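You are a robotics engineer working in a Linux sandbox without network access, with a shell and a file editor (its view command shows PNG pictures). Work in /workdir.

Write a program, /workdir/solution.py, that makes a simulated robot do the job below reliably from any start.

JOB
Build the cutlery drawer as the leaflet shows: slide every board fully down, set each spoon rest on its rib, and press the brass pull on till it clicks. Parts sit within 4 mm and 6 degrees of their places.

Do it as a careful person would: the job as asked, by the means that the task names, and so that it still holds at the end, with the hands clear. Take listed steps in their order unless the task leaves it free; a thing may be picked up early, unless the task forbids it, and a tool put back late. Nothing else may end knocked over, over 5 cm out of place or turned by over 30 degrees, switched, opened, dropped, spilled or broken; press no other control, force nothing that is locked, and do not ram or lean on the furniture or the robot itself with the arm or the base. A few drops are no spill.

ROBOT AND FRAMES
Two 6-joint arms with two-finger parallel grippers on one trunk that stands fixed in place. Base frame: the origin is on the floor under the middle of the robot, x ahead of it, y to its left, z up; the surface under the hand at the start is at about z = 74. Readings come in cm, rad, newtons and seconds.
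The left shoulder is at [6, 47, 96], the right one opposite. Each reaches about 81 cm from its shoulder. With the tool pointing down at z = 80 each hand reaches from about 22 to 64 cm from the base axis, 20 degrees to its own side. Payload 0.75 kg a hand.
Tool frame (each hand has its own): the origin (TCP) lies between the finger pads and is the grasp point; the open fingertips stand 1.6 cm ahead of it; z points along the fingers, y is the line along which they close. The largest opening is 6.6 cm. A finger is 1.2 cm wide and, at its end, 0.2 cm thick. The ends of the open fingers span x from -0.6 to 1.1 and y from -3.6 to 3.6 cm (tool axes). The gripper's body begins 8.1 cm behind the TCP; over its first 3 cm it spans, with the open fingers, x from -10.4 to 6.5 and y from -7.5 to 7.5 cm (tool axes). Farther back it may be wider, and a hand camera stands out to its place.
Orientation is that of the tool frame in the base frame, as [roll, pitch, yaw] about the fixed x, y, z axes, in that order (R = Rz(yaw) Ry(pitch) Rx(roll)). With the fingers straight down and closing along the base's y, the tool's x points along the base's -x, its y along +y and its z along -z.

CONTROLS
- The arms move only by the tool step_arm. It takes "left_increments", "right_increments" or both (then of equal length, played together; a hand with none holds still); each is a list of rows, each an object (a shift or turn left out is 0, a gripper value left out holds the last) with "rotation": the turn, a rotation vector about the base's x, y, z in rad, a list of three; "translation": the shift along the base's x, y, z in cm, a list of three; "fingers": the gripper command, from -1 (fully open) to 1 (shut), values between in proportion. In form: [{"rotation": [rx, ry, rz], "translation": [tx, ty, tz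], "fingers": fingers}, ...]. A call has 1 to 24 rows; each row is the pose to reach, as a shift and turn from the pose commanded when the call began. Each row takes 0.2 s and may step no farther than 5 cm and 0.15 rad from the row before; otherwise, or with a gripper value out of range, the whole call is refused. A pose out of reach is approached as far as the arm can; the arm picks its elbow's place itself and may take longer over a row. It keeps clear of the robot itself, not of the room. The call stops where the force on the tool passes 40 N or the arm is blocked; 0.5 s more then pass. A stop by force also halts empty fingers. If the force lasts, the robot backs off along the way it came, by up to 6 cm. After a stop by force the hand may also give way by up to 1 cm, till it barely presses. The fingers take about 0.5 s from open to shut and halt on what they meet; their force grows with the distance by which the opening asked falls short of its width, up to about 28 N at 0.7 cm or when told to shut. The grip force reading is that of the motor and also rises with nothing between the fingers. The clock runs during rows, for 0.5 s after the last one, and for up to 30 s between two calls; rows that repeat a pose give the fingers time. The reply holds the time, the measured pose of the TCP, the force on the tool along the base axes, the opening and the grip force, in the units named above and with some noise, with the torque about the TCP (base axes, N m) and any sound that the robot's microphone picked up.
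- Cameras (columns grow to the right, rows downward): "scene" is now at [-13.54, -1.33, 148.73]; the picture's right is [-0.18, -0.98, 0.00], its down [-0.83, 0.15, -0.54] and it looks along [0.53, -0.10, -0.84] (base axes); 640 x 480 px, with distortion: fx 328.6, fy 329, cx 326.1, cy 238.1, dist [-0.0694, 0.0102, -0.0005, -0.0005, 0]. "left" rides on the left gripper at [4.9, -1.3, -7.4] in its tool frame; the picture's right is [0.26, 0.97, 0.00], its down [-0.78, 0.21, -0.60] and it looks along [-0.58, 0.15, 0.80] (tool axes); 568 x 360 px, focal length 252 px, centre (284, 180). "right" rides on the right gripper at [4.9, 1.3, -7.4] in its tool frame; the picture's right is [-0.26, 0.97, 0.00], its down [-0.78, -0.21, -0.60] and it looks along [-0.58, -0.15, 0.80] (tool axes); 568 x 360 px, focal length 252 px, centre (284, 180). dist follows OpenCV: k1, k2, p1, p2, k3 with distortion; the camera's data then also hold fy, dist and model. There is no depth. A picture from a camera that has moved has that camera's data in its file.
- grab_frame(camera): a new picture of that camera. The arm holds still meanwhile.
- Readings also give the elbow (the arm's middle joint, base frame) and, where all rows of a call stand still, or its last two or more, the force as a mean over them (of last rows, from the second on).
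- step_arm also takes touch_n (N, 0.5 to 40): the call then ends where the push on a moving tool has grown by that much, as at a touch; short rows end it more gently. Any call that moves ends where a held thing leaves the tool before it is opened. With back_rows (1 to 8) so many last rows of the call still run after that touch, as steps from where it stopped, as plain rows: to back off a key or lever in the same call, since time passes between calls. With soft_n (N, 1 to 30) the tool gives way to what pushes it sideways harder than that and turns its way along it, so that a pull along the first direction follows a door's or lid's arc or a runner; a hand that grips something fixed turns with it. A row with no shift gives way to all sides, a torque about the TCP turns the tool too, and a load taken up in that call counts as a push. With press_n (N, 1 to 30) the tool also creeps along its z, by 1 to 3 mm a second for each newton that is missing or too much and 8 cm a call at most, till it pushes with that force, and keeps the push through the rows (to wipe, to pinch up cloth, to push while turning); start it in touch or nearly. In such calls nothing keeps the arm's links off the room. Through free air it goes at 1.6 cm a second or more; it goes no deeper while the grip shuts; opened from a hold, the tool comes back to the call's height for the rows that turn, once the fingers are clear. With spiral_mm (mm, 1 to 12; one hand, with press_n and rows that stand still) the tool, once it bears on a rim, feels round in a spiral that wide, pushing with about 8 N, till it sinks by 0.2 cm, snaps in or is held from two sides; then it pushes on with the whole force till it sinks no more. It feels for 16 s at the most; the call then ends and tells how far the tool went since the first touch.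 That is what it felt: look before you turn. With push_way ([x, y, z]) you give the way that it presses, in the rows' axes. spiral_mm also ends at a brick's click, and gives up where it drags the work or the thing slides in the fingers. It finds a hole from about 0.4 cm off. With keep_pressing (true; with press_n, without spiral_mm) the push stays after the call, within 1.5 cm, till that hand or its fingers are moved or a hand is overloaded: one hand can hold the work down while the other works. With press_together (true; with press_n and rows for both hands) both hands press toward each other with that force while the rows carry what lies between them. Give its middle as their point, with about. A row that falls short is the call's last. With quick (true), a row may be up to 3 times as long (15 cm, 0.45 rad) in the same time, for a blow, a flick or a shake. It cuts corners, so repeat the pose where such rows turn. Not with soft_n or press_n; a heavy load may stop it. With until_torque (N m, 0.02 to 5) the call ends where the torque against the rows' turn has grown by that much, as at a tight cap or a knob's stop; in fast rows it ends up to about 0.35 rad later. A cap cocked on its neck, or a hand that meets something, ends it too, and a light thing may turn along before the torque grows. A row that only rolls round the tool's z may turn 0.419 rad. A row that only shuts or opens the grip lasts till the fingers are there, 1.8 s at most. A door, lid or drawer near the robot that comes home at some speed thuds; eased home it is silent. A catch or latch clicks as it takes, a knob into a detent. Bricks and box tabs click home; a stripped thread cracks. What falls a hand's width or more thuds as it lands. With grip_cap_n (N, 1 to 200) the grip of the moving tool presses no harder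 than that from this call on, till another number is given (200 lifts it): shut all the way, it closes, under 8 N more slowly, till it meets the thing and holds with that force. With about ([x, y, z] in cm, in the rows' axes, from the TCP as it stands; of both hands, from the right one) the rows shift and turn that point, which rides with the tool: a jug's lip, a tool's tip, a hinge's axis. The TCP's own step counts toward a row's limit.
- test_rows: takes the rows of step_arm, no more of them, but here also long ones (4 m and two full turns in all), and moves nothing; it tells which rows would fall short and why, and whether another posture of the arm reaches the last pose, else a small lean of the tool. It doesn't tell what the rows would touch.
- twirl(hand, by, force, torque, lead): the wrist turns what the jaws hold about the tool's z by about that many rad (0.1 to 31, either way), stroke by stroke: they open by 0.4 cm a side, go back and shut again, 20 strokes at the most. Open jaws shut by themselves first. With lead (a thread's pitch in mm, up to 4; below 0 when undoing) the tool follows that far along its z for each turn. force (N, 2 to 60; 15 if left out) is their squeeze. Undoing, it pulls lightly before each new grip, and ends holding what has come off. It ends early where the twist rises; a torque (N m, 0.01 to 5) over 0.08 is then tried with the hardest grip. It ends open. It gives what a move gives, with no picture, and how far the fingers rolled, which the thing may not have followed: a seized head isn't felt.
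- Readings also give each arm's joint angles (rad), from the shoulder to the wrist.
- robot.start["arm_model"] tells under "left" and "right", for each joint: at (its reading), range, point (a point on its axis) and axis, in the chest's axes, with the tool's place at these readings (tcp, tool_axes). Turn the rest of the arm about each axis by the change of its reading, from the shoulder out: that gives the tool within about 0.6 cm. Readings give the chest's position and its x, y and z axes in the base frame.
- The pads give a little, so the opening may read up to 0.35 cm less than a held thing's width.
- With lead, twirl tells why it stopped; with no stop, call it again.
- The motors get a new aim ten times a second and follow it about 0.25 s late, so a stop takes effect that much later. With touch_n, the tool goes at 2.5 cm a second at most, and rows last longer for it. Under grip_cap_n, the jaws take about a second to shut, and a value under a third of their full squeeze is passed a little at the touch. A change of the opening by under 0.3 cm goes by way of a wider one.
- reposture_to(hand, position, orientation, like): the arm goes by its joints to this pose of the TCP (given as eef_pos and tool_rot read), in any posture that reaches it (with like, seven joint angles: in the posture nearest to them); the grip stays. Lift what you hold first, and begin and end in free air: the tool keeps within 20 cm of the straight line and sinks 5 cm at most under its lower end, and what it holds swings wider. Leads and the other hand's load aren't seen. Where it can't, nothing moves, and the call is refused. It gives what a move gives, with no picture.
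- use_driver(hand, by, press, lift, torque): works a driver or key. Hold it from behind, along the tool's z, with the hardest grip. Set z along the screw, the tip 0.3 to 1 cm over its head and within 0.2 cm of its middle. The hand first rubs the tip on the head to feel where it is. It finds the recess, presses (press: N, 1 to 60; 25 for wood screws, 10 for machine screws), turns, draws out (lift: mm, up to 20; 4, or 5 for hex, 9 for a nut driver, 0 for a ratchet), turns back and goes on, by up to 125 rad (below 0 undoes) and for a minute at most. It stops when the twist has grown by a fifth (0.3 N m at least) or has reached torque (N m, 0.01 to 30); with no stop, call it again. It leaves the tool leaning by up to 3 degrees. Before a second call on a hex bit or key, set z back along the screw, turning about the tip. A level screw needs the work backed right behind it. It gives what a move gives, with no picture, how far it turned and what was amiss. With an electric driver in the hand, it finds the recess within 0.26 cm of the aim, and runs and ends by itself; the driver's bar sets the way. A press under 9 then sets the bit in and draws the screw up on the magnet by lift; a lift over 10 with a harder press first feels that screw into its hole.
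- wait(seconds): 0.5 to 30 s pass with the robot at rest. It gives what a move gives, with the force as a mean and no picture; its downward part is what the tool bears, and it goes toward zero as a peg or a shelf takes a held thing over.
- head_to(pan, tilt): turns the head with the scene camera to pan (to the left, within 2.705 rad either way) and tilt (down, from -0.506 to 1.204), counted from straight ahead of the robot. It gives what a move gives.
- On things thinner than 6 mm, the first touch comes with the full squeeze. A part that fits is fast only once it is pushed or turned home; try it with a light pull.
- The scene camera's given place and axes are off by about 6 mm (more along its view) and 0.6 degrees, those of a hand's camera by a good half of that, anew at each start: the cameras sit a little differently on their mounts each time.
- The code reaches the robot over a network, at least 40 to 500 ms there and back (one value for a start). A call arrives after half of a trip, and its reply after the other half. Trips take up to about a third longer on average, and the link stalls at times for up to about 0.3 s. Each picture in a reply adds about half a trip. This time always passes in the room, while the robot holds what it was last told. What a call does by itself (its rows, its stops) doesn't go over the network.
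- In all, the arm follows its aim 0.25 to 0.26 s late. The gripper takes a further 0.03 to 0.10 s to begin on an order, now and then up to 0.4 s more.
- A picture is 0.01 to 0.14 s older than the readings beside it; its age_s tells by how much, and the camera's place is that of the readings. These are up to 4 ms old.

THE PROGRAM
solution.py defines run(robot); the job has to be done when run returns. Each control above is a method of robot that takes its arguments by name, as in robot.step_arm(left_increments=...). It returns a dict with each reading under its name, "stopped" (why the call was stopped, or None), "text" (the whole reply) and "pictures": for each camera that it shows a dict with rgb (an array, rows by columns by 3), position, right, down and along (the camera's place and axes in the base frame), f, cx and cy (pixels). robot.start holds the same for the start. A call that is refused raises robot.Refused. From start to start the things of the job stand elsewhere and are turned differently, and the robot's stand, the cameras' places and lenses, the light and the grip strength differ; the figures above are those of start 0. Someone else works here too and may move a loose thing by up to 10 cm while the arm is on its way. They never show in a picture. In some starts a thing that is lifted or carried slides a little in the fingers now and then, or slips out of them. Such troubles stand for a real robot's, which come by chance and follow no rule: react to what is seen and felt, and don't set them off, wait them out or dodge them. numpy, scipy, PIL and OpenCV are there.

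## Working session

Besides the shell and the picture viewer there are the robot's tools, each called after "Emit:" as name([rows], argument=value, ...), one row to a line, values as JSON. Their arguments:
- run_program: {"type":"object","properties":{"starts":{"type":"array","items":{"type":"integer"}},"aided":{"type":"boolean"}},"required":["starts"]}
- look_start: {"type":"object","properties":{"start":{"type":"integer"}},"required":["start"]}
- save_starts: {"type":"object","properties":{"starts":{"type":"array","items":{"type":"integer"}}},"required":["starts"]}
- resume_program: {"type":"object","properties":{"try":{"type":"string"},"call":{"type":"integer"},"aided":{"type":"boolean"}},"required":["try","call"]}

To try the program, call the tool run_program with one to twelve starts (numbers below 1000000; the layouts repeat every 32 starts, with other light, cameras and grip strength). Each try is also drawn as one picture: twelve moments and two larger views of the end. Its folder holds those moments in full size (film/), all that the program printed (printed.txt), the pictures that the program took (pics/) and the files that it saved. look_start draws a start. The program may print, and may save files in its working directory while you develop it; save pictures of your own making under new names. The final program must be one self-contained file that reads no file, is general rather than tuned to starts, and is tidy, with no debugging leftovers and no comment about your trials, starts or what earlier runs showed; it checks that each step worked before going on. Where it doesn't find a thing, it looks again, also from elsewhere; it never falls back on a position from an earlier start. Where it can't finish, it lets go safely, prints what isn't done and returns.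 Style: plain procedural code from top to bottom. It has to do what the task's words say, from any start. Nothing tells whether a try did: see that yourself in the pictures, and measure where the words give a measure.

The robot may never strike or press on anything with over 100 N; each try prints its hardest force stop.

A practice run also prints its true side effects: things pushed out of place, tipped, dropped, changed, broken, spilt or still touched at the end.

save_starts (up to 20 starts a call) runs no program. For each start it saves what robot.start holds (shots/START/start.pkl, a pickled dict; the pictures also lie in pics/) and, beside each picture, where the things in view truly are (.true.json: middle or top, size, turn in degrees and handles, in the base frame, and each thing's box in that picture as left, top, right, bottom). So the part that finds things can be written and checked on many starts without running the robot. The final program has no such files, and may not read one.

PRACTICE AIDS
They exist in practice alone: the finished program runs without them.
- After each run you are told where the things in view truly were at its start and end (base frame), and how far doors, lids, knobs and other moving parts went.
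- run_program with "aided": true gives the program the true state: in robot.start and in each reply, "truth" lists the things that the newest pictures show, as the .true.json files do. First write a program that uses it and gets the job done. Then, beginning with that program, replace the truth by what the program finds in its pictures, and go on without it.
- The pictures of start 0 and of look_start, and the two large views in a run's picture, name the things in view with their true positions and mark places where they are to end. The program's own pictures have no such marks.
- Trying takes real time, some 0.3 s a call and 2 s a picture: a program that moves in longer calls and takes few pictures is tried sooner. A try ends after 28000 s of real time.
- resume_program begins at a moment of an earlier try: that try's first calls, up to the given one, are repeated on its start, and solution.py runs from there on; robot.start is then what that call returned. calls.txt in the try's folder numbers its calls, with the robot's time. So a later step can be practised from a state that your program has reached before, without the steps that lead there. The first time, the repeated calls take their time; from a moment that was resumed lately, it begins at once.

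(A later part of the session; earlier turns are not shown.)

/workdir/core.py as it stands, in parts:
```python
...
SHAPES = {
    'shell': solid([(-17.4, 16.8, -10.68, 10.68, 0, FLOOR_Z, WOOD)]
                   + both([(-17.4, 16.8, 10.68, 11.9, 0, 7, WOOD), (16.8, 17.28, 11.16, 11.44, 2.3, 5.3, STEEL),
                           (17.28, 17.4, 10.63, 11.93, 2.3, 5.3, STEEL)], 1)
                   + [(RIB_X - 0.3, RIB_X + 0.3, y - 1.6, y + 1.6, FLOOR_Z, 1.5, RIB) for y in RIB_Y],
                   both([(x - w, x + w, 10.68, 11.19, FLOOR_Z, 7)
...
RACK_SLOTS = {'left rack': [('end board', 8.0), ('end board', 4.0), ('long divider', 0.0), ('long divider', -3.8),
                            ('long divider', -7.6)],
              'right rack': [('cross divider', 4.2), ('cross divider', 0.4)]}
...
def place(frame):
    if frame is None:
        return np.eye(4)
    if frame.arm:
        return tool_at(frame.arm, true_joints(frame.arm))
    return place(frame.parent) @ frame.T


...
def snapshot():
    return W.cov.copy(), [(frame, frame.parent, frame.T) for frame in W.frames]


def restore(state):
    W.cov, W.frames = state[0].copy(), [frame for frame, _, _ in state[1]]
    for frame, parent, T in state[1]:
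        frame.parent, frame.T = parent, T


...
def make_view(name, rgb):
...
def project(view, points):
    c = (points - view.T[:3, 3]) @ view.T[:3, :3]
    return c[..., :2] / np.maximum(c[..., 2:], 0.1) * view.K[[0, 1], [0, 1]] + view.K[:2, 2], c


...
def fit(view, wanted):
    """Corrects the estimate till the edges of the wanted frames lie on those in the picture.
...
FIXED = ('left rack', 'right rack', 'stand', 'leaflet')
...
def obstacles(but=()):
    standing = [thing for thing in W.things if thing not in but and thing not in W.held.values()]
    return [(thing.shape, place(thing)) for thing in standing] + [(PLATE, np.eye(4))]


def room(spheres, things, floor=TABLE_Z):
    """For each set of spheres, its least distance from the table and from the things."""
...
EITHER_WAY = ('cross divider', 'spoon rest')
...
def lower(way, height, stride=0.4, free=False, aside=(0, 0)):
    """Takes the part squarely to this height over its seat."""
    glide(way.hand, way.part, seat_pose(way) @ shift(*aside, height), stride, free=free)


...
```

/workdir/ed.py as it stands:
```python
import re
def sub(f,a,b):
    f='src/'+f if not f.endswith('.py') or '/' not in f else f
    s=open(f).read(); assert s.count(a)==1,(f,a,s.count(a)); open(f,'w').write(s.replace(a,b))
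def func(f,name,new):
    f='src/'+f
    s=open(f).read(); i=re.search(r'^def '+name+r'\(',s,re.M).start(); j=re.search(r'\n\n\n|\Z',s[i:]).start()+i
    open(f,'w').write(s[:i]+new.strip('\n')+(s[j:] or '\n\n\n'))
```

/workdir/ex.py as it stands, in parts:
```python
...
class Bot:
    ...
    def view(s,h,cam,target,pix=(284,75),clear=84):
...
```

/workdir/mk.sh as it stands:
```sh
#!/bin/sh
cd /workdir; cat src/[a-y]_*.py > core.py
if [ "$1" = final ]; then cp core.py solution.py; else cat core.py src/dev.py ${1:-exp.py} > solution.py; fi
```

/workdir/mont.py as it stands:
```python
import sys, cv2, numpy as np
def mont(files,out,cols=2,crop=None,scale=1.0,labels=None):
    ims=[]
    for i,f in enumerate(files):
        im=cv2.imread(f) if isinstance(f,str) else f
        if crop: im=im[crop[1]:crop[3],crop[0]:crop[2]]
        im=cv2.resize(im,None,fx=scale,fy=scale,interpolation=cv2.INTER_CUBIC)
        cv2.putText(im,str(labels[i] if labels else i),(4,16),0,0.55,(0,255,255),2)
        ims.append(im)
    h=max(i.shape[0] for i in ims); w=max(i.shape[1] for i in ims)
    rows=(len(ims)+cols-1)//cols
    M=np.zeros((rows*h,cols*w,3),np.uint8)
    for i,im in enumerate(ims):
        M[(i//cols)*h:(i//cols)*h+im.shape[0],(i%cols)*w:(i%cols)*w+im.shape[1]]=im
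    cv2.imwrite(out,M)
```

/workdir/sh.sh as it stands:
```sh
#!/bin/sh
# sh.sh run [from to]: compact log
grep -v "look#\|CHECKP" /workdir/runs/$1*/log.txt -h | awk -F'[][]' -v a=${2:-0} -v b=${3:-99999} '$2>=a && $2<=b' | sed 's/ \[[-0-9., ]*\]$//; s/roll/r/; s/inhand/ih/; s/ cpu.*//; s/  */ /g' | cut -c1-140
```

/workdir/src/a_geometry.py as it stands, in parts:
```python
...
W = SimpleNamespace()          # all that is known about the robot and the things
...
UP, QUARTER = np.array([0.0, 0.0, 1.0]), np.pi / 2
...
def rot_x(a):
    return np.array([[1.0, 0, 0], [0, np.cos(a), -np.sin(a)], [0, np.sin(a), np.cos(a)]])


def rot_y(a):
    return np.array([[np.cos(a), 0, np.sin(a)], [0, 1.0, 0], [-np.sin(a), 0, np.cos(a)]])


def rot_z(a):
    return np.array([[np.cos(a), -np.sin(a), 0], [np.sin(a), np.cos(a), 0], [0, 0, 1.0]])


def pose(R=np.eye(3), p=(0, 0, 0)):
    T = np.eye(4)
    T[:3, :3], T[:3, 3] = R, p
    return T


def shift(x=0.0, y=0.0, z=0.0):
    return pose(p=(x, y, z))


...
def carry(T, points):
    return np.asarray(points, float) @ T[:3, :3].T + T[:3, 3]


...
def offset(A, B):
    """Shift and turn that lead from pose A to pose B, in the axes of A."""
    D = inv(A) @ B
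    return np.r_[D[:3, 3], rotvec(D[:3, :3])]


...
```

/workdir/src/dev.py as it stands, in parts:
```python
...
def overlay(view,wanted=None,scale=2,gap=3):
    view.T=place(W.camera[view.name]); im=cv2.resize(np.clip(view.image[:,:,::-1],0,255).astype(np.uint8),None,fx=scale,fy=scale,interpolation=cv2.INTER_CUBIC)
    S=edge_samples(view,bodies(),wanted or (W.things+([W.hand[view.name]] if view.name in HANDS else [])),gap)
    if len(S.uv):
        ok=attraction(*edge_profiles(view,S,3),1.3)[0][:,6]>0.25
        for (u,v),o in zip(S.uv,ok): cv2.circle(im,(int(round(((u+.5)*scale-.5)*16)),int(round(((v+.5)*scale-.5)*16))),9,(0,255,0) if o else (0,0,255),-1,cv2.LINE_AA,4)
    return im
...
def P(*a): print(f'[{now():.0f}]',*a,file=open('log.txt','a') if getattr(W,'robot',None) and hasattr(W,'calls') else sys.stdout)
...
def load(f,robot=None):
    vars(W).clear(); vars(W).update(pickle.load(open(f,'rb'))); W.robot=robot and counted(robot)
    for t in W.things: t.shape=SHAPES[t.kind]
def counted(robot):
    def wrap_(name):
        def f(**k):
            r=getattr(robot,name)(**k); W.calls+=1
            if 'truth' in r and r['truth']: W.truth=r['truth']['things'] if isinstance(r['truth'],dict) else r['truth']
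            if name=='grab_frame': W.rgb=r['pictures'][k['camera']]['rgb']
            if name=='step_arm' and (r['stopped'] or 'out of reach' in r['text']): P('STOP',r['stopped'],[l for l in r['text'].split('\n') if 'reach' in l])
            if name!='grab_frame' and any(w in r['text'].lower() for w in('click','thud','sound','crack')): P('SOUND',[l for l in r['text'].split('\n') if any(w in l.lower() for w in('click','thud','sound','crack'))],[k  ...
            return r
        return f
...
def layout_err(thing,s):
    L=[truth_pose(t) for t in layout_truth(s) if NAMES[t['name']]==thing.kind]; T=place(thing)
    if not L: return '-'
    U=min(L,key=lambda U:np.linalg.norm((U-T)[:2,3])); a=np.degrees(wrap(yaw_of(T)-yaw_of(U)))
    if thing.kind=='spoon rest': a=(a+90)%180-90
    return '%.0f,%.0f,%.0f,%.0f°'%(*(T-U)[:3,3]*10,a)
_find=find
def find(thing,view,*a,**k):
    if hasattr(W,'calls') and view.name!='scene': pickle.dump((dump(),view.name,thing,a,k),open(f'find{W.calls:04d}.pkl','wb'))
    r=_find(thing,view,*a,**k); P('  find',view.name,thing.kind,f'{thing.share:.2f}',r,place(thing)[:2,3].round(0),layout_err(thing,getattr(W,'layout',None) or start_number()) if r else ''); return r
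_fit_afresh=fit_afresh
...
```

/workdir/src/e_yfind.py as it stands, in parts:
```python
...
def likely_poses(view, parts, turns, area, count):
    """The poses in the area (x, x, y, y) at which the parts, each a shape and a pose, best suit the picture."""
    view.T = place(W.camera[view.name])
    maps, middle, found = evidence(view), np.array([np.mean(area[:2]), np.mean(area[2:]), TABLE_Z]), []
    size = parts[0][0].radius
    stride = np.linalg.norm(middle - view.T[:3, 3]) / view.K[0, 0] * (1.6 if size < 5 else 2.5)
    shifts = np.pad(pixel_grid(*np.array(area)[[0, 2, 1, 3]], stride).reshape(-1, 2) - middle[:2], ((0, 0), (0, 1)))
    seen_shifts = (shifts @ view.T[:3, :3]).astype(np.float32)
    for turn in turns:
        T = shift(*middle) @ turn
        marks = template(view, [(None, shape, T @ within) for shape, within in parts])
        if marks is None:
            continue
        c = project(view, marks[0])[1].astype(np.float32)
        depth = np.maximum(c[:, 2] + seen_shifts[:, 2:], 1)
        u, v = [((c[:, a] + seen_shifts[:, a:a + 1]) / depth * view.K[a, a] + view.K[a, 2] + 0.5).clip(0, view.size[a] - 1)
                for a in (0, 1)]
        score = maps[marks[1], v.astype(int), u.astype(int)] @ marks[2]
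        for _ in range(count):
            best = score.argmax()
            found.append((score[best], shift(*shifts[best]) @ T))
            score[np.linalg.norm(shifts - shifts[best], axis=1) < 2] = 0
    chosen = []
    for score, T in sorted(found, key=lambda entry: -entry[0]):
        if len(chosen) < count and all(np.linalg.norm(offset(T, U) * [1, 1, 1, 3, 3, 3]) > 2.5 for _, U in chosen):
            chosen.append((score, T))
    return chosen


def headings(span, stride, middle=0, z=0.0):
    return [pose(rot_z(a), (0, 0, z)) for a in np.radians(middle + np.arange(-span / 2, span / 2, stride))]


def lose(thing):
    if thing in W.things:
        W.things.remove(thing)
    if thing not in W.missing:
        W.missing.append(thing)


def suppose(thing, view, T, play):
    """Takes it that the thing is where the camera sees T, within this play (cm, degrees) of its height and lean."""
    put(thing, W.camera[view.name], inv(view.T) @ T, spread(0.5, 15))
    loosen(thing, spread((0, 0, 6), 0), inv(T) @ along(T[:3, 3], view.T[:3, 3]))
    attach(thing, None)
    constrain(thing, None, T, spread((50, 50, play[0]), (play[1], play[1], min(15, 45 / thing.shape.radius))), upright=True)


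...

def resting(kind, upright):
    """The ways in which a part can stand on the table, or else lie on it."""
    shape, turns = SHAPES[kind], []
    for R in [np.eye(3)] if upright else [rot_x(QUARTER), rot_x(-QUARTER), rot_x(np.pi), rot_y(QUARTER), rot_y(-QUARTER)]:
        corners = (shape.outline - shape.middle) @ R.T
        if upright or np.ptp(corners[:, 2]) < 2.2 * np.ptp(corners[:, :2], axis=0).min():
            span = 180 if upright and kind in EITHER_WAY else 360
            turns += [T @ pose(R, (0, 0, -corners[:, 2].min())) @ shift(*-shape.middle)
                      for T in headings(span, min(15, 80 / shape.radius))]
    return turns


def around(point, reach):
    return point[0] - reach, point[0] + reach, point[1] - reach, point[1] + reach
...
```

View /workdir/v/a.png

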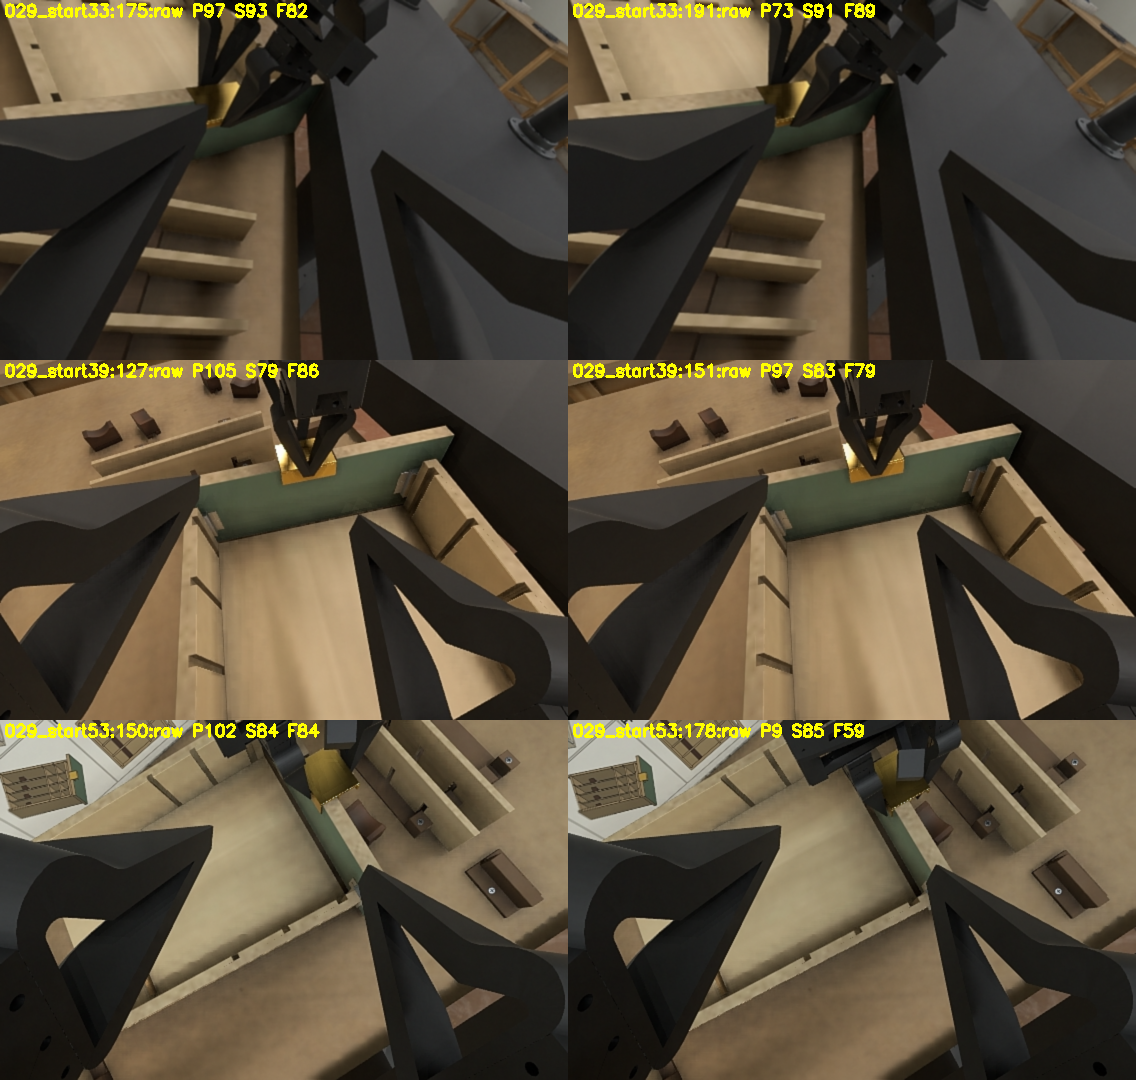

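```bash
cd /workdir && python - <<'E'
import pickle,glob,collections
K=collections.Counter(); ex={}
for f in glob.glob('runs/02[6-9]*/look*.pkl'):
    try: d=pickle.load(open(f,'rb'))
    except Exception as e: continue
    for l in d['reply']['text'].split('\n'):
        k=l.split(':')[0][:40]; K[k]+=1; ex[k]=(f,l[:200])
for k,n in K.items():
    if n<1000: print(n,ex[k])
for s,cs in ((33,(171,175,183,191)),(39,(127,137,151)),(53,(150,164))):
    for c in cs:
        d=pickle.load(open(f'runs/029_start{s}/look{c:04d}.pkl','rb'))
        print(s,c,[(t['name'],t['centre'],t['tilt']) for t in d['truth'] if t['name'] in('edge pull','drawer front','drawer shell')], d['reply']['right_force'])
print([t for t in d['truth'] if t['name']=='edge pull'], d['reply'].keys())
E
```

```text
857 ('runs/029_start53/look0125.pkl', "right joints allow a turn about the tool's z of: [2.269, -3.665]")
556 ('runs/029_start53/look0081.pkl', "left joints allow a turn about the tool's z of: [4.189, -1.745]")
9 ('runs/029_start33/look0194.pkl', "right hand out of reach, approached as far as the arm can: row 1 (row 1: the arm would meet the robot's body; short by 3.0 cm and 0.052 rad)")
38 ('runs/029_start39/look0300.pkl', 'stops so far: 5, the hardest at 45 N')
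1 ('runs/029_start33/look0319.pkl', 'stopped in row 2 (right hand): the force on the tool passed its limit at 40 N (the readings are from after the stop); the commanded pose is now the measured one')
101 ('runs/029_start53/look0095.pkl', 'left_mean force: [-1.17, 1.0, 1.05]')
101 ('runs/029_start53/look0095.pkl', 'right_mean force: [6.92, 5.49, -0.19]')
1 ('runs/029_start33/look0327.pkl', 'stopped in row 4 (right hand): the force on the tool passed its limit at 40 N (the readings are from after the stop); the commanded pose is now the measured one')
1 ('runs/029_start33/look0304.pkl', 'heard: pop')
2 ('runs/029_start39/look0264.pkl', 'stopped in row 9 (right hand): the force on the tool passed its limit at 45 N (the readings are from after the stop); the commanded pose is now the measured one')
4 ('runs/028_start8/look0409.pkl', 'left hand out of reach, approached as far as the arm can: row 7 (row 7: joint 2 at its end (1 is at the shoulder); short by 0.6 cm and 0.017 rad)')
3 ('runs/029_start39/look0276.pkl', 'stopped in row 6 (right hand): the force on the tool passed its limit at 42 N (the readings are from after the stop); the commanded pose is now the measured one')
1 ('runs/029_start39/look0278.pkl', 'stopped in row 23 (right hand): the force on the tool passed its limit at 40 N (the readings are from after the stop); the commanded pose is now the measured one')
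1 ('runs/029_start39/look0288.pkl', 'stopped in row 22 (right hand): the force on the tool passed its limit at 44 N (the readings are from after the stop); the commanded pose is now the measured one')
1 ('runs/029_start39/look0302.pkl', 'stopped in row 5 (right hand): the force on the tool passed its limit at 43 N (the readings are from after the stop); the commanded pose is now the measured one')
33 171 [('drawer shell', [40.0, -3.6, 77.5], 0), ('drawer front', [29.4, 10.9, 78.4], 1), ('edge pull', [28.7, 12.0, 82.4], 1)] [-0.8, -2.5, -1.7]
33 175 [('drawer shell', [40.0, -3.6, 77.5], 0), ('drawer front', [29.3, 10.8, 78.4], 1), ('edge pull', [28.5, 11.9, 81.7], 1)] [4.6, 14.7, -0.7]
33 183 [('drawer shell', [40.0, -3.6, 77.5], 0), ('drawer front', [29.3, 10.8, 78.6], 0), ('edge pull', [28.5, 11.8, 82.0], 0)] [-5.9, -19.1, -2.1]
33 191 [('drawer shell', [39.9, -3.6, 77.5], 0), ('drawer front', [29.2, 10.7, 78.5], 1), ('edge pull', [28.4, 11.8, 81.8], 1)] [-1.9, -8.2, -2.7]
39 127 [('drawer shell', [34.8, -0.8, 77.5], 0), ('drawer front', [31.6, -18.4, 78.3], 1), ('edge pull', [31.3, -19.7, 81.6], 1)] [-0.2, 0.8, -1.1]
39 137 [('drawer shell', [34.8, -0.8, 77.5], 0), ('drawer front', [31.5, -18.4, 78.3], 2), ('edge pull', [31.3, -19.8, 81.6], 2)] [-3.3, -3.2, 0.6]
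39 151 [('drawer shell', [34.8, -0.8, 77.5], 0), ('drawer front', [31.5, -18.4, 78.3], 3), ('edge pull', [31.3, -19.8, 81.6], 3)] [-2.6, -1.1, 1.3]
53 150 [('drawer shell', [46.1, -2.1, 77.5], 0), ('drawer front', [44.2, -19.9, 78.3], 3), ('edge pull', [43.8, -21.4, 81.8], 4)] [4.5, 1.8, -0.6]
53 164 [('drawer shell', [46.1, -2.1, 77.5], 0), ('drawer front', [44.1, -19.9, 78.3], 2), ('edge pull', [43.9, -21.4, 81.6], 2)] [1.8, 2.2, -4.9]
[{'name': 'edge pull', 'centre': [43.9, -21.4, 81.6], 'size': [4.0, 5.0, 1.6], 'yaw': -96.0, 'tilt': 2, 'foot_top_z': [80.7, 82.5]}] dict_keys(['stopped', 'text', 'time_s', 'left_eef_pos', 'left_tool_rot', 'left_force', 'left_moment', 'left_gripper_width', 'left_gripper_force', 'left_joint angles', 'left_elbow', 'right_eef_pos', 'right_tool_rot', 'right_force', 'right_moment', 'right_gripper_width', 'right_gripper_force', 'right_joint angles', 'right_elbow', "right joints allow a turn about the tool's z of", 'chest position', 'chest axes', 'head pan, tilt', 'truth'])
```

```bash
cd /workdir && grep -B8 -A6 "look#304 " runs/029_start33/log.txt | cut -c1-150; grep -c heard runs/*/printed.txt | grep -v ":0"; ./sh.sh 029_start53 0 200
```

```text
[728]  centre<put_pull x 7.1 y 0.1 1.3 z -13.1 -28.2 roll 7.7 inhand 30.7 sh 1.62 [-6.1, -14.1, 20.0]
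[728] STOP None ['right hand out of reach, approached as far as the arm can: row 1 (row 1: joint 2 at its end (1 is at the shoulder); short by 1.8 cm 
[730] STOP None ['right hand out of reach, approached as far as the arm can: row 1 (row 1: joint 2 at its end (1 is at the shoulder); short by 3.1 cm 
[731] press right    -> None cpu 0.0
[731]   look#301 right P202 S92 F75 s2.2 m98 
[731]   look#302 left P146 S80 F39 s1.1 m97 
[731]  put_pull<put_in x 5.1 y 2.1 3.4 z -9.1 -26.2 roll 7.0 inhand 32.4 sh 1.46 [5.3, 10.9, 26.3]
[731] STOP stopped in row 9 (right hand): the force on the tool passed its limit at 40 N (the readings are from after the stop); the commanded pose is
[735]   look#304 left P70 S86 F78 s2.7 m80 
[735]  withdraw<put_in x 7.3 y 4.0 5.0 z -8.1 -25.0 roll 7.1 inhand 33.0 sh 0.70 [-2.9, -11.2, -0.2]
[763]   look#307 left P9 S71 F89 s3.4 m82 
[763]  put_in<g x 6.7 y 3.8 4.9 z -8.4 -25.5 roll 7.2 inhand 33.0 sh 0.09 [-0.1, -2.2, -0.8]
[763] STOP stopped in row 13 (right hand): the force on the tool passed its limit at 40 N (the readings are from after the stop); the commanded pose i
[768] STOP None ['right hand out of reach, approached as far as the arm can: row 9 (row 9: joint 2 at its end (1 is at the shoulder); short by 1.1 cm 
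[770]   look#310 left P61 S87 F77 s2.1 m77 
[0] afresh left True [0. 0. 0. 0. 0. 0.] 0.0
[0] afresh right True [0. 0. 0. 0. 0. 0.] -0.0
[10] find scene shell 0.69 True [47. -2.] 11,-3,0,-1°
[10] find scene left rack 0.83 True [40. 28.] -
[10] find scene right rack 0.74 True [ 43. -35.] -
[10] find scene leaflet 0.65 True [67. 5.] 4,-6,-0,1°
[10] find scene front 0.73 True [ 44. -40.] 13,-9,-5,-0°
[10] find scene pull 0.80 True [ 27. -33.] 13,-9,-9,2°
[10] find scene stand 0.76 True [ 41. -24.] -
[10] find scene spoon rest 0.87 True [ 60. -29.] 14,-7,0,-0°
[10] find scene spoon rest 0.90 True [ 44. -50.] 12,-9,0,1°
[10] find scene spoon rest 0.85 True [ 32. -52.] 9,-6,0,-1°
[10] find scene spoon rest 0.60 False [0. 0.] 
[48] afresh left True [ -6. 6. -12. -6. 1. 3.] -0.0
[63] afresh left True [-12. -3. -1. 1. 1. -3.] 1.0
[76] afresh left True [-13. -4. 1. 2. -1. -6.] -0.9
[86] calibrate_arm left -> True
[95] afresh right True [-32. -10. -2. 93. -30. -73.] -0.1
[108] afresh right True [-30. -11. -1. 90. -26. -72.] 0.8
[120] afresh right True [-27. -12. -0. 86. -30. -67.] -0.9
[131] calibrate_arm right -> True
[140] find right front 0.82 True [ 43. -39.] 6,2,-0,0°
[146] find right front 0.80 True [ 43. -39.] 6,2,-2,0°
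[146] inspect front -> True
[160] find right pull 0.93 True [ 26. -32.] 3,2,-3,1°
[166] find right pull 0.85 True [ 26. -34.] 6,-17,-3,-180°
[176] find right pull 0.90 True [ 26. -32.] 4,-0,-5,-1°
[176] inspect pull -> True
[183] find right spoon rest 0.26 False [0. 0.] 
[183] find right spoon rest 0.29 False [0. 0.] 
```

```bash
cd /workdir && cat tf.py | head -20; cat > fk.py <<'E'
from tf import *
import glob
def refind(f):
    d,name,thing,a,k=pickle.load(open(f,'rb')); vars(W).clear(); vars(W).update(d); W.robot=None; del W.calls
    for t in W.frames:
        if t.kind: t.shape=SHAPES[t.kind]
    W.layout=int(f.split('start')[1].split('/')[0]); return make_view(name,W.rgb),thing,a,k
if __name__=='__main__':
  ims=[];lab=[]
  for r in sys.argv[2:]:
    for f in sorted(glob.glob(f'runs/{r}*/find*.pkl')):
        v,t,a,k=refind(f)
        if t.kind!=sys.argv[1]: continue
        so._find(t,v,*a,**k); v.T=place(W.camera[v.name]); u=project(v,carry(place(t),t.shape.middle))[0]; 
        x,y=int(np.clip(u[0]-55,0,458)),int(np.clip(u[1]-45,0,270))
        raw=cv2.resize(v.image[:,:,::-1].clip(0,255).astype(np.uint8),None,fx=2,fy=2,interpolation=cv2.INTER_CUBIC)
        ims.append(raw[2*y:2*y+180,2*x:2*x+220]); lab.append(f'{W.layout} {f[-7:-4]} {t.share:.2f} '+so.layout_err(t,W.layout).split(',')[-1][:-1])
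  mont(ims,'v/a.png',5,labels=lab)
E
rm -f v/a.png; python fk.py pull 029_start66 029_start82 029_start53 029_start33 029_start39 029_start36
```

```text
from solution import *
import solution as so
from mont import mont
def start(s): return SimpleNamespace(start=pickle.load(open(f'shots/{s}/start.pkl','rb')))
if __name__=='__main__':
  ims=[]
  for s in (0,23):
    r=start(s); begin(r)
    for h in HANDS:
        v=make_view(h,r.start['pictures'][h]['rgb']); m0=W.camera[h].T.copy(); t=time.time()
        print(s,h,fit(v,[W.hand[h]]),W.camera[h].T[:3,3]-m0[:3,3],time.time()-t); ims.append(overlay(v,[W.hand[h]],1.4))
  mont(ims,'v/a.png',2)
```

View /workdir/v/a.png

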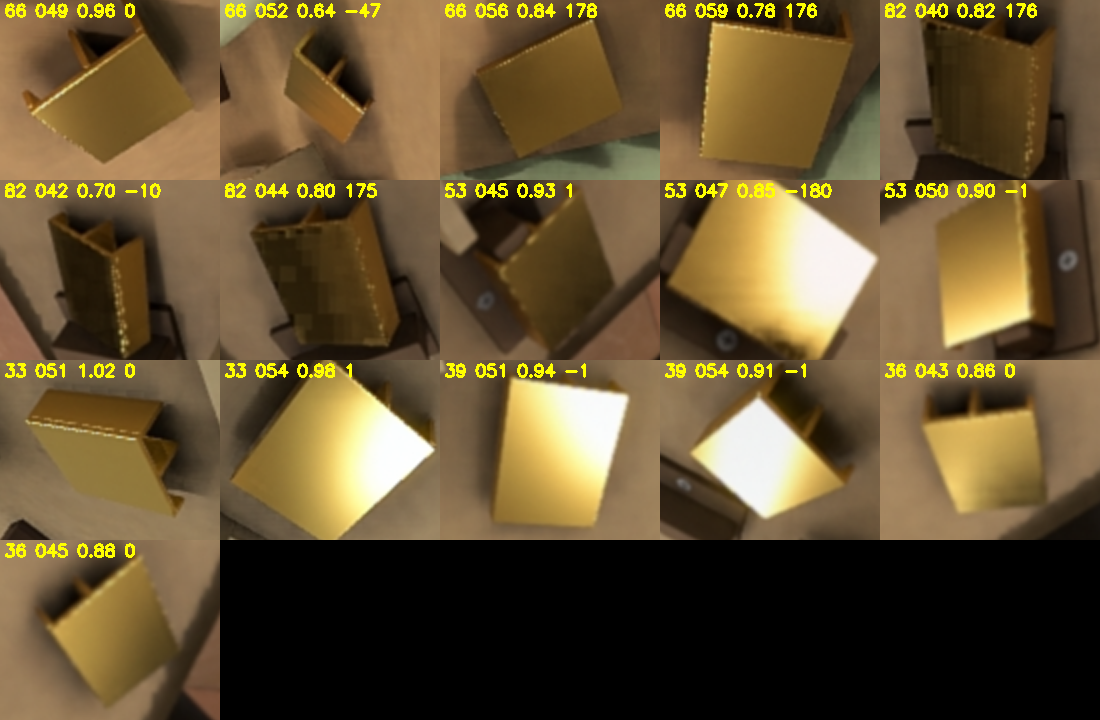

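```bash
cd /workdir
cat > e1.py <<'E'
from ed import *
func('e_yfind.py','find','''
def turned_apart(kind, A, B):
    turns = (0, np.pi) if kind in EITHER_WAY else (0,)
    return min(np.linalg.norm(offset(A, B @ pose(rot_z(turn)))[3:]) for turn in turns)


def find(thing, view, turns, area, play, least):
    """Searches the picture for the thing, and for a rack together with its boards. Tells whether it is there.

    The thing's lead tells by how much it suits the picture better than when it is turned otherwise."""
    boards = [child for child in W.frames if child.parent is thing and thing.kind in RACK_SLOTS]
    lose(thing)
    candidates = likely_poses(view, [(thing.shape, np.eye(4))] + [(b.shape, b.T) for b in boards], turns, area, 7)
    known, start, others = W.things, snapshot(), obstacles()
    W.things, results = known + [thing] + boards, [(0, start, np.eye(4))]
    for score, T in candidates:
        if score > max(candidates[0][0] - 0.13, 0.45):
            restore(start)
            view.T = place(W.camera[view.name])
            suppose(thing, view, T, play)
            share = fit(view, boards or [thing])[1] if thing.kind not in ('stand', 'leaflet') else score
            if thing.kind in FIXED or room(np.r_[carry(place(thing), thing.shape.middle), 0][None], others, 0) > 0.3:
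                results.append(((min(share, 1.1) + score) / 2, snapshot(), place(thing)))
    thing.share, state, T = max(results, key=lambda result: result[0])
    thing.lead = min([0.12] + [thing.share - share for share, _, U in results if turned_apart(thing.kind, T, U) > 0.25])
    restore(state if thing.share > least else start)
    if thing.share > least:
        W.missing.remove(thing)
    else:
        W.things = known
    return thing.share > least
''')
func('e_yfind.py','resting','''
def resting(kind, upright):
    """The ways in which a part can stand on the table (the pull also tipped onto its lip), or else lie on it."""
    shape, turns = SHAPES[kind], []
    standing = [np.eye(3), rot_x(0.4)] if kind == 'pull' else [np.eye(3)]
    for R in standing if upright else [rot_x(QUARTER), rot_x(-QUARTER), rot_x(np.pi), rot_y(QUARTER), rot_y(-QUARTER)]:
        corners = (shape.outline - shape.middle) @ R.T
        if upright or np.ptp(corners[:, 2]) < 3.2 * np.ptp(corners[:, :2], axis=0).min():
            span = 180 if upright and kind in EITHER_WAY else 360
            turns += [T @ pose(R, (0, 0, -corners[:, 2].min())) @ shift(*-shape.middle)
                      for T in headings(span, min(15, 80 / shape.radius))]
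    return turns
''')
sub('dev.py',"""any(w in r['text'].lower() for w in('click','thud','sound','crack')): P('SOUND',[l for l in r['text'].split('\\n') if any(w in l.lower() for w in('click','thud','sound','crack'))],[k for k in r if 'sound' in k])""","""'heard' in r['text']: P('SOUND',[l for l in r['text'].split('\\n') if 'heard' in l],r.get('heard'))""")
sub('dev.py',"if name!='grab_frame' and 'heard'","if 'heard'")
sub('dev.py',"f'{thing.share:.2f}',r,","f'{thing.share:.2f}/{thing.lead:.2f}',r,")
E
python e1.py; ./mk.sh; cat > t11.py <<'E'
from fk import *
for r in sys.argv[2:]:
    for f in sorted(glob.glob(f'runs/{r}*/find*.pkl')):
        v,t,a,k=refind(f)
        if t.kind!=sys.argv[1]: continue
        t0=time.time(); so._find(t,v,resting(t.kind,True),a[1],(0.5,3),0.6); T=place(t); s=T[:3,3]-v.T[:3,3]; s/=np.linalg.norm(s)
        print(W.layout,f[-7:-4],f'{t.share:.2f} {t.lead:.2f}',so.layout_err(t,W.layout),'tilt %.0f'%np.degrees(np.arccos(T[2,2])),'sight',s@T[:3,:3],'%.1fs'%(time.time()-t0))
E
python t11.py pull 029_start66 029_start82 029_start53 029_start33 029_start39 029_start36
```

```text
66 049 0.96 0.12 5,0,-0,0° tilt 2 sight [ 0.81 -0.08 -0.58] 2.9s
66 052 0.90 0.12 40,56,4,-3° tilt 21 sight [-0.91  0.13 -0.4 ] 1.8s
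66 056 1.00 0.12 41,56,3,-3° tilt 22 sight [-0.02  0.34 -0.94] 1.5s
66 059 0.93 0.12 41,55,3,-3° tilt 23 sight [ 0.57  0.16 -0.81] 1.9s
82 040 0.82 0.02 -16,1,-1,176° tilt 2 sight [-0.59  0.17 -0.79] 1.7s
82 042 0.99 0.12 4,-2,4,-3° tilt 23 sight [ 0.62 -0.63 -0.47] 1.7s
82 044 0.80 0.01 -16,3,-1,175° tilt 1 sight [-0.55  0.23 -0.8 ] 1.9s
53 045 0.93 0.09 3,2,-3,1° tilt 2 sight [-0.68 -0.22 -0.7 ] 2.1s
53 047 0.85 0.05 6,-17,-3,-180° tilt 1 sight [ 0.12  0.19 -0.97] 2.3s
53 050 0.90 0.12 4,-0,-5,-1° tilt 1 sight [-0.38 -0.47 -0.79] 2.1s
33 051 1.02 0.12 8,3,-2,0° tilt 1 sight [-0.62 -0.59 -0.51] 1.9s
33 054 0.98 0.09 6,4,-1,1° tilt 1 sight [ 0.45  0.28 -0.85] 2.4s
39 051 0.94 0.06 2,2,-1,-1° tilt 1 sight [ 0.34  0.32 -0.89] 1.9s
39 054 0.73 0.05 3,-34,-8,84° tilt 20 sight [-0.32  0.54 -0.78] 1.9s
36 043 0.81 0.10 -16,-12,-1,180° tilt 2 sight [ 0.67 -0.12 -0.73] 1.8s
36 045 0.86 0.07 -17,-12,-2,180° tilt 2 sight [ 0.62  0.16 -0.77] 1.9s
```

```bash
cd /workdir && cat > t12.py <<'E'
from fk import *
ims=[];lab=[]
for f in sys.argv[1:]:
    r,c=f.split(':'); v,t,a,k=refind(glob.glob(f'runs/{r}*/find{int(c):04d}.pkl')[0]); lose(t)
    C=likely_poses(v,[(t.shape,np.eye(4))],resting(t.kind,True),a[1],7); start=snapshot(); W.things=W.things+[t]
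    for sc,T in C[:6]:
        restore(start); v.T=place(W.camera[v.name]); suppose(t,v,T,(0.5,3)); e0=so.layout_err(t,W.layout); sh=fit(v,[t])[1]
        print(f,f'{sc:.2f} {sh:.2f}',e0,so.layout_err(t,W.layout),'tilt %.0f'%np.degrees(np.arccos(place(t)[2,2])))
        u=project(v,carry(place(t),t.shape.middle))[0]; x,y=int(np.clip(u[0]-48,0,470)),int(np.clip(u[1]-45,0,270))
        ims.append(overlay(v,[t],2,2)[2*y:2*y+180,2*x:2*x+192]); lab.append(f'{sc:.2f} {sh:.2f} '+so.layout_err(t,W.layout).split(',')[-1][:-1])
    while len(ims)%6: ims.append(ims[-1]*0); lab.append('')
mont(ims,'v/a.png',6,labels=lab)
E
rm -f v/a.png; python t12.py 029_start39:54 029_start36:43 029_start36:45 029_start82:40
```

```text
029_start39:54 0.86 0.59 6,-9,4,86° 3,-34,-8,84° tilt 20
029_start39:54 0.85 0.38 6,6,4,-19° 7,3,2,-20° tilt 21
029_start39:54 0.85 0.50 24,-2,4,176° 23,-8,4,179° tilt 21
029_start39:54 0.83 0.40 13,14,0,-64° 14,12,-1,-90° tilt 0
029_start39:54 0.80 0.24 -1,11,4,26° -2,5,6,22° tilt 24
029_start39:54 0.80 0.25 19,-13,0,131° 20,-12,2,135° tilt 2
029_start36:43 0.92 0.70 -12,-14,0,174° -16,-12,-1,180° tilt 2
029_start36:43 0.89 0.48 5,2,4,-6° -1,8,-1,-8° tilt 20
029_start36:43 0.88 0.53 -20,-3,4,114° -22,8,1,96° tilt 22
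029_start36:43 0.85 0.25 -3,-13,0,-126° -4,-11,0,-115° tilt 1
029_start36:43 0.82 0.27 -8,2,4,54° -12,10,3,62° tilt 23
029_start36:43 0.81 0.43 3,-14,0,-66° 4,-8,-5,-88° tilt 2
029_start36:45 0.93 0.79 -13,-12,0,174° -17,-12,-2,180° tilt 2
029_start36:45 0.91 0.61 1,2,4,-6° -6,5,1,-2° tilt 22
029_start36:45 0.86 0.71 -19,2,4,99° -24,1,4,89° tilt 24
029_start36:45 0.85 0.24 -2,-16,0,-126° -4,-14,-0,-124° tilt 1
029_start36:45 0.82 0.40 -0,-6,0,-81° -4,-3,-1,-90° tilt 1
029_start36:45 0.82 0.19 -6,9,4,54° -13,11,3,58° tilt 24
029_start82:40 0.91 0.70 3,-0,-2,-9° 4,-4,-1,-4° tilt 2
029_start82:40 0.90 0.74 -16,5,-2,171° -16,1,-1,176° tilt 2
029_start82:40 0.85 0.32 -5,9,-2,111° -11,5,-4,113° tilt 2
029_start82:40 0.83 0.36 2,11,-2,36° 0,-0,-4,36° tilt 0
029_start82:40 0.82 0.49 -8,-11,2,-99° -14,-18,-3,-106° tilt 23
029_start82:40 0.78 0.25 4,-8,2,-54° -0,-11,1,-42° tilt 24
```

```bash
cd /workdir && cat > e1.py <<'E'
from ed import *
sub('e_yfind.py',"* [1, 1, 1, 3, 3, 3]) > 2.5","* [1, 1, 1, 7, 7, 3]) > 2.5")
sub('e_yfind.py',"turns, area, 7)","turns, area, 10 if thing.kind == 'pull' else 6)")
E
python e1.py; ./mk.sh; python t11.py pull 029_start66 029_start82 029_start53 029_start33 029_start39 029_start36
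```

```text
66 049 0.96 0.12 5,0,-0,0° tilt 2 sight [ 0.81 -0.08 -0.58] 2.9s
66 052 0.90 0.12 40,56,4,-3° tilt 21 sight [-0.91  0.13 -0.4 ] 2.2s
66 056 1.00 0.12 41,56,3,-3° tilt 22 sight [-0.02  0.34 -0.94] 1.8s
66 059 0.93 0.12 41,55,3,-3° tilt 23 sight [ 0.57  0.16 -0.81] 2.9s
82 040 0.95 0.12 4,-5,3,-3° tilt 24 sight [ 0.54 -0.38 -0.75] 2.1s
82 042 0.99 0.12 4,-2,4,-3° tilt 23 sight [ 0.62 -0.63 -0.47] 1.6s
82 044 0.90 0.09 3,-5,-0,-3° tilt 22 sight [ 0.51 -0.44 -0.74] 2.0s
53 045 0.93 0.09 3,2,-3,1° tilt 2 sight [-0.68 -0.22 -0.7 ] 1.8s
53 047 0.85 0.03 6,-17,-3,-180° tilt 1 sight [ 0.12  0.19 -0.97] 2.1s
53 050 0.90 0.12 4,-0,-5,-1° tilt 1 sight [-0.38 -0.47 -0.79] 1.7s
33 051 1.02 0.12 8,3,-2,0° tilt 1 sight [-0.62 -0.59 -0.51] 2.8s
33 054 0.98 0.09 6,4,-1,1° tilt 1 sight [ 0.45  0.28 -0.85] 2.2s
39 051 0.94 0.06 2,2,-1,-1° tilt 1 sight [ 0.34  0.32 -0.88] 1.7s
39 054 0.91 0.10 3,1,-1,-1° tilt 1 sight [-0.76 -0.19 -0.62] 2.2s
36 043 0.86 0.05 -4,5,-2,0° tilt 2 sight [-0.65  0.21 -0.73] 2.5s
36 045 0.88 0.02 -5,3,-2,0° tilt 3 sight [-0.62 -0.05 -0.79] 2.1s
```

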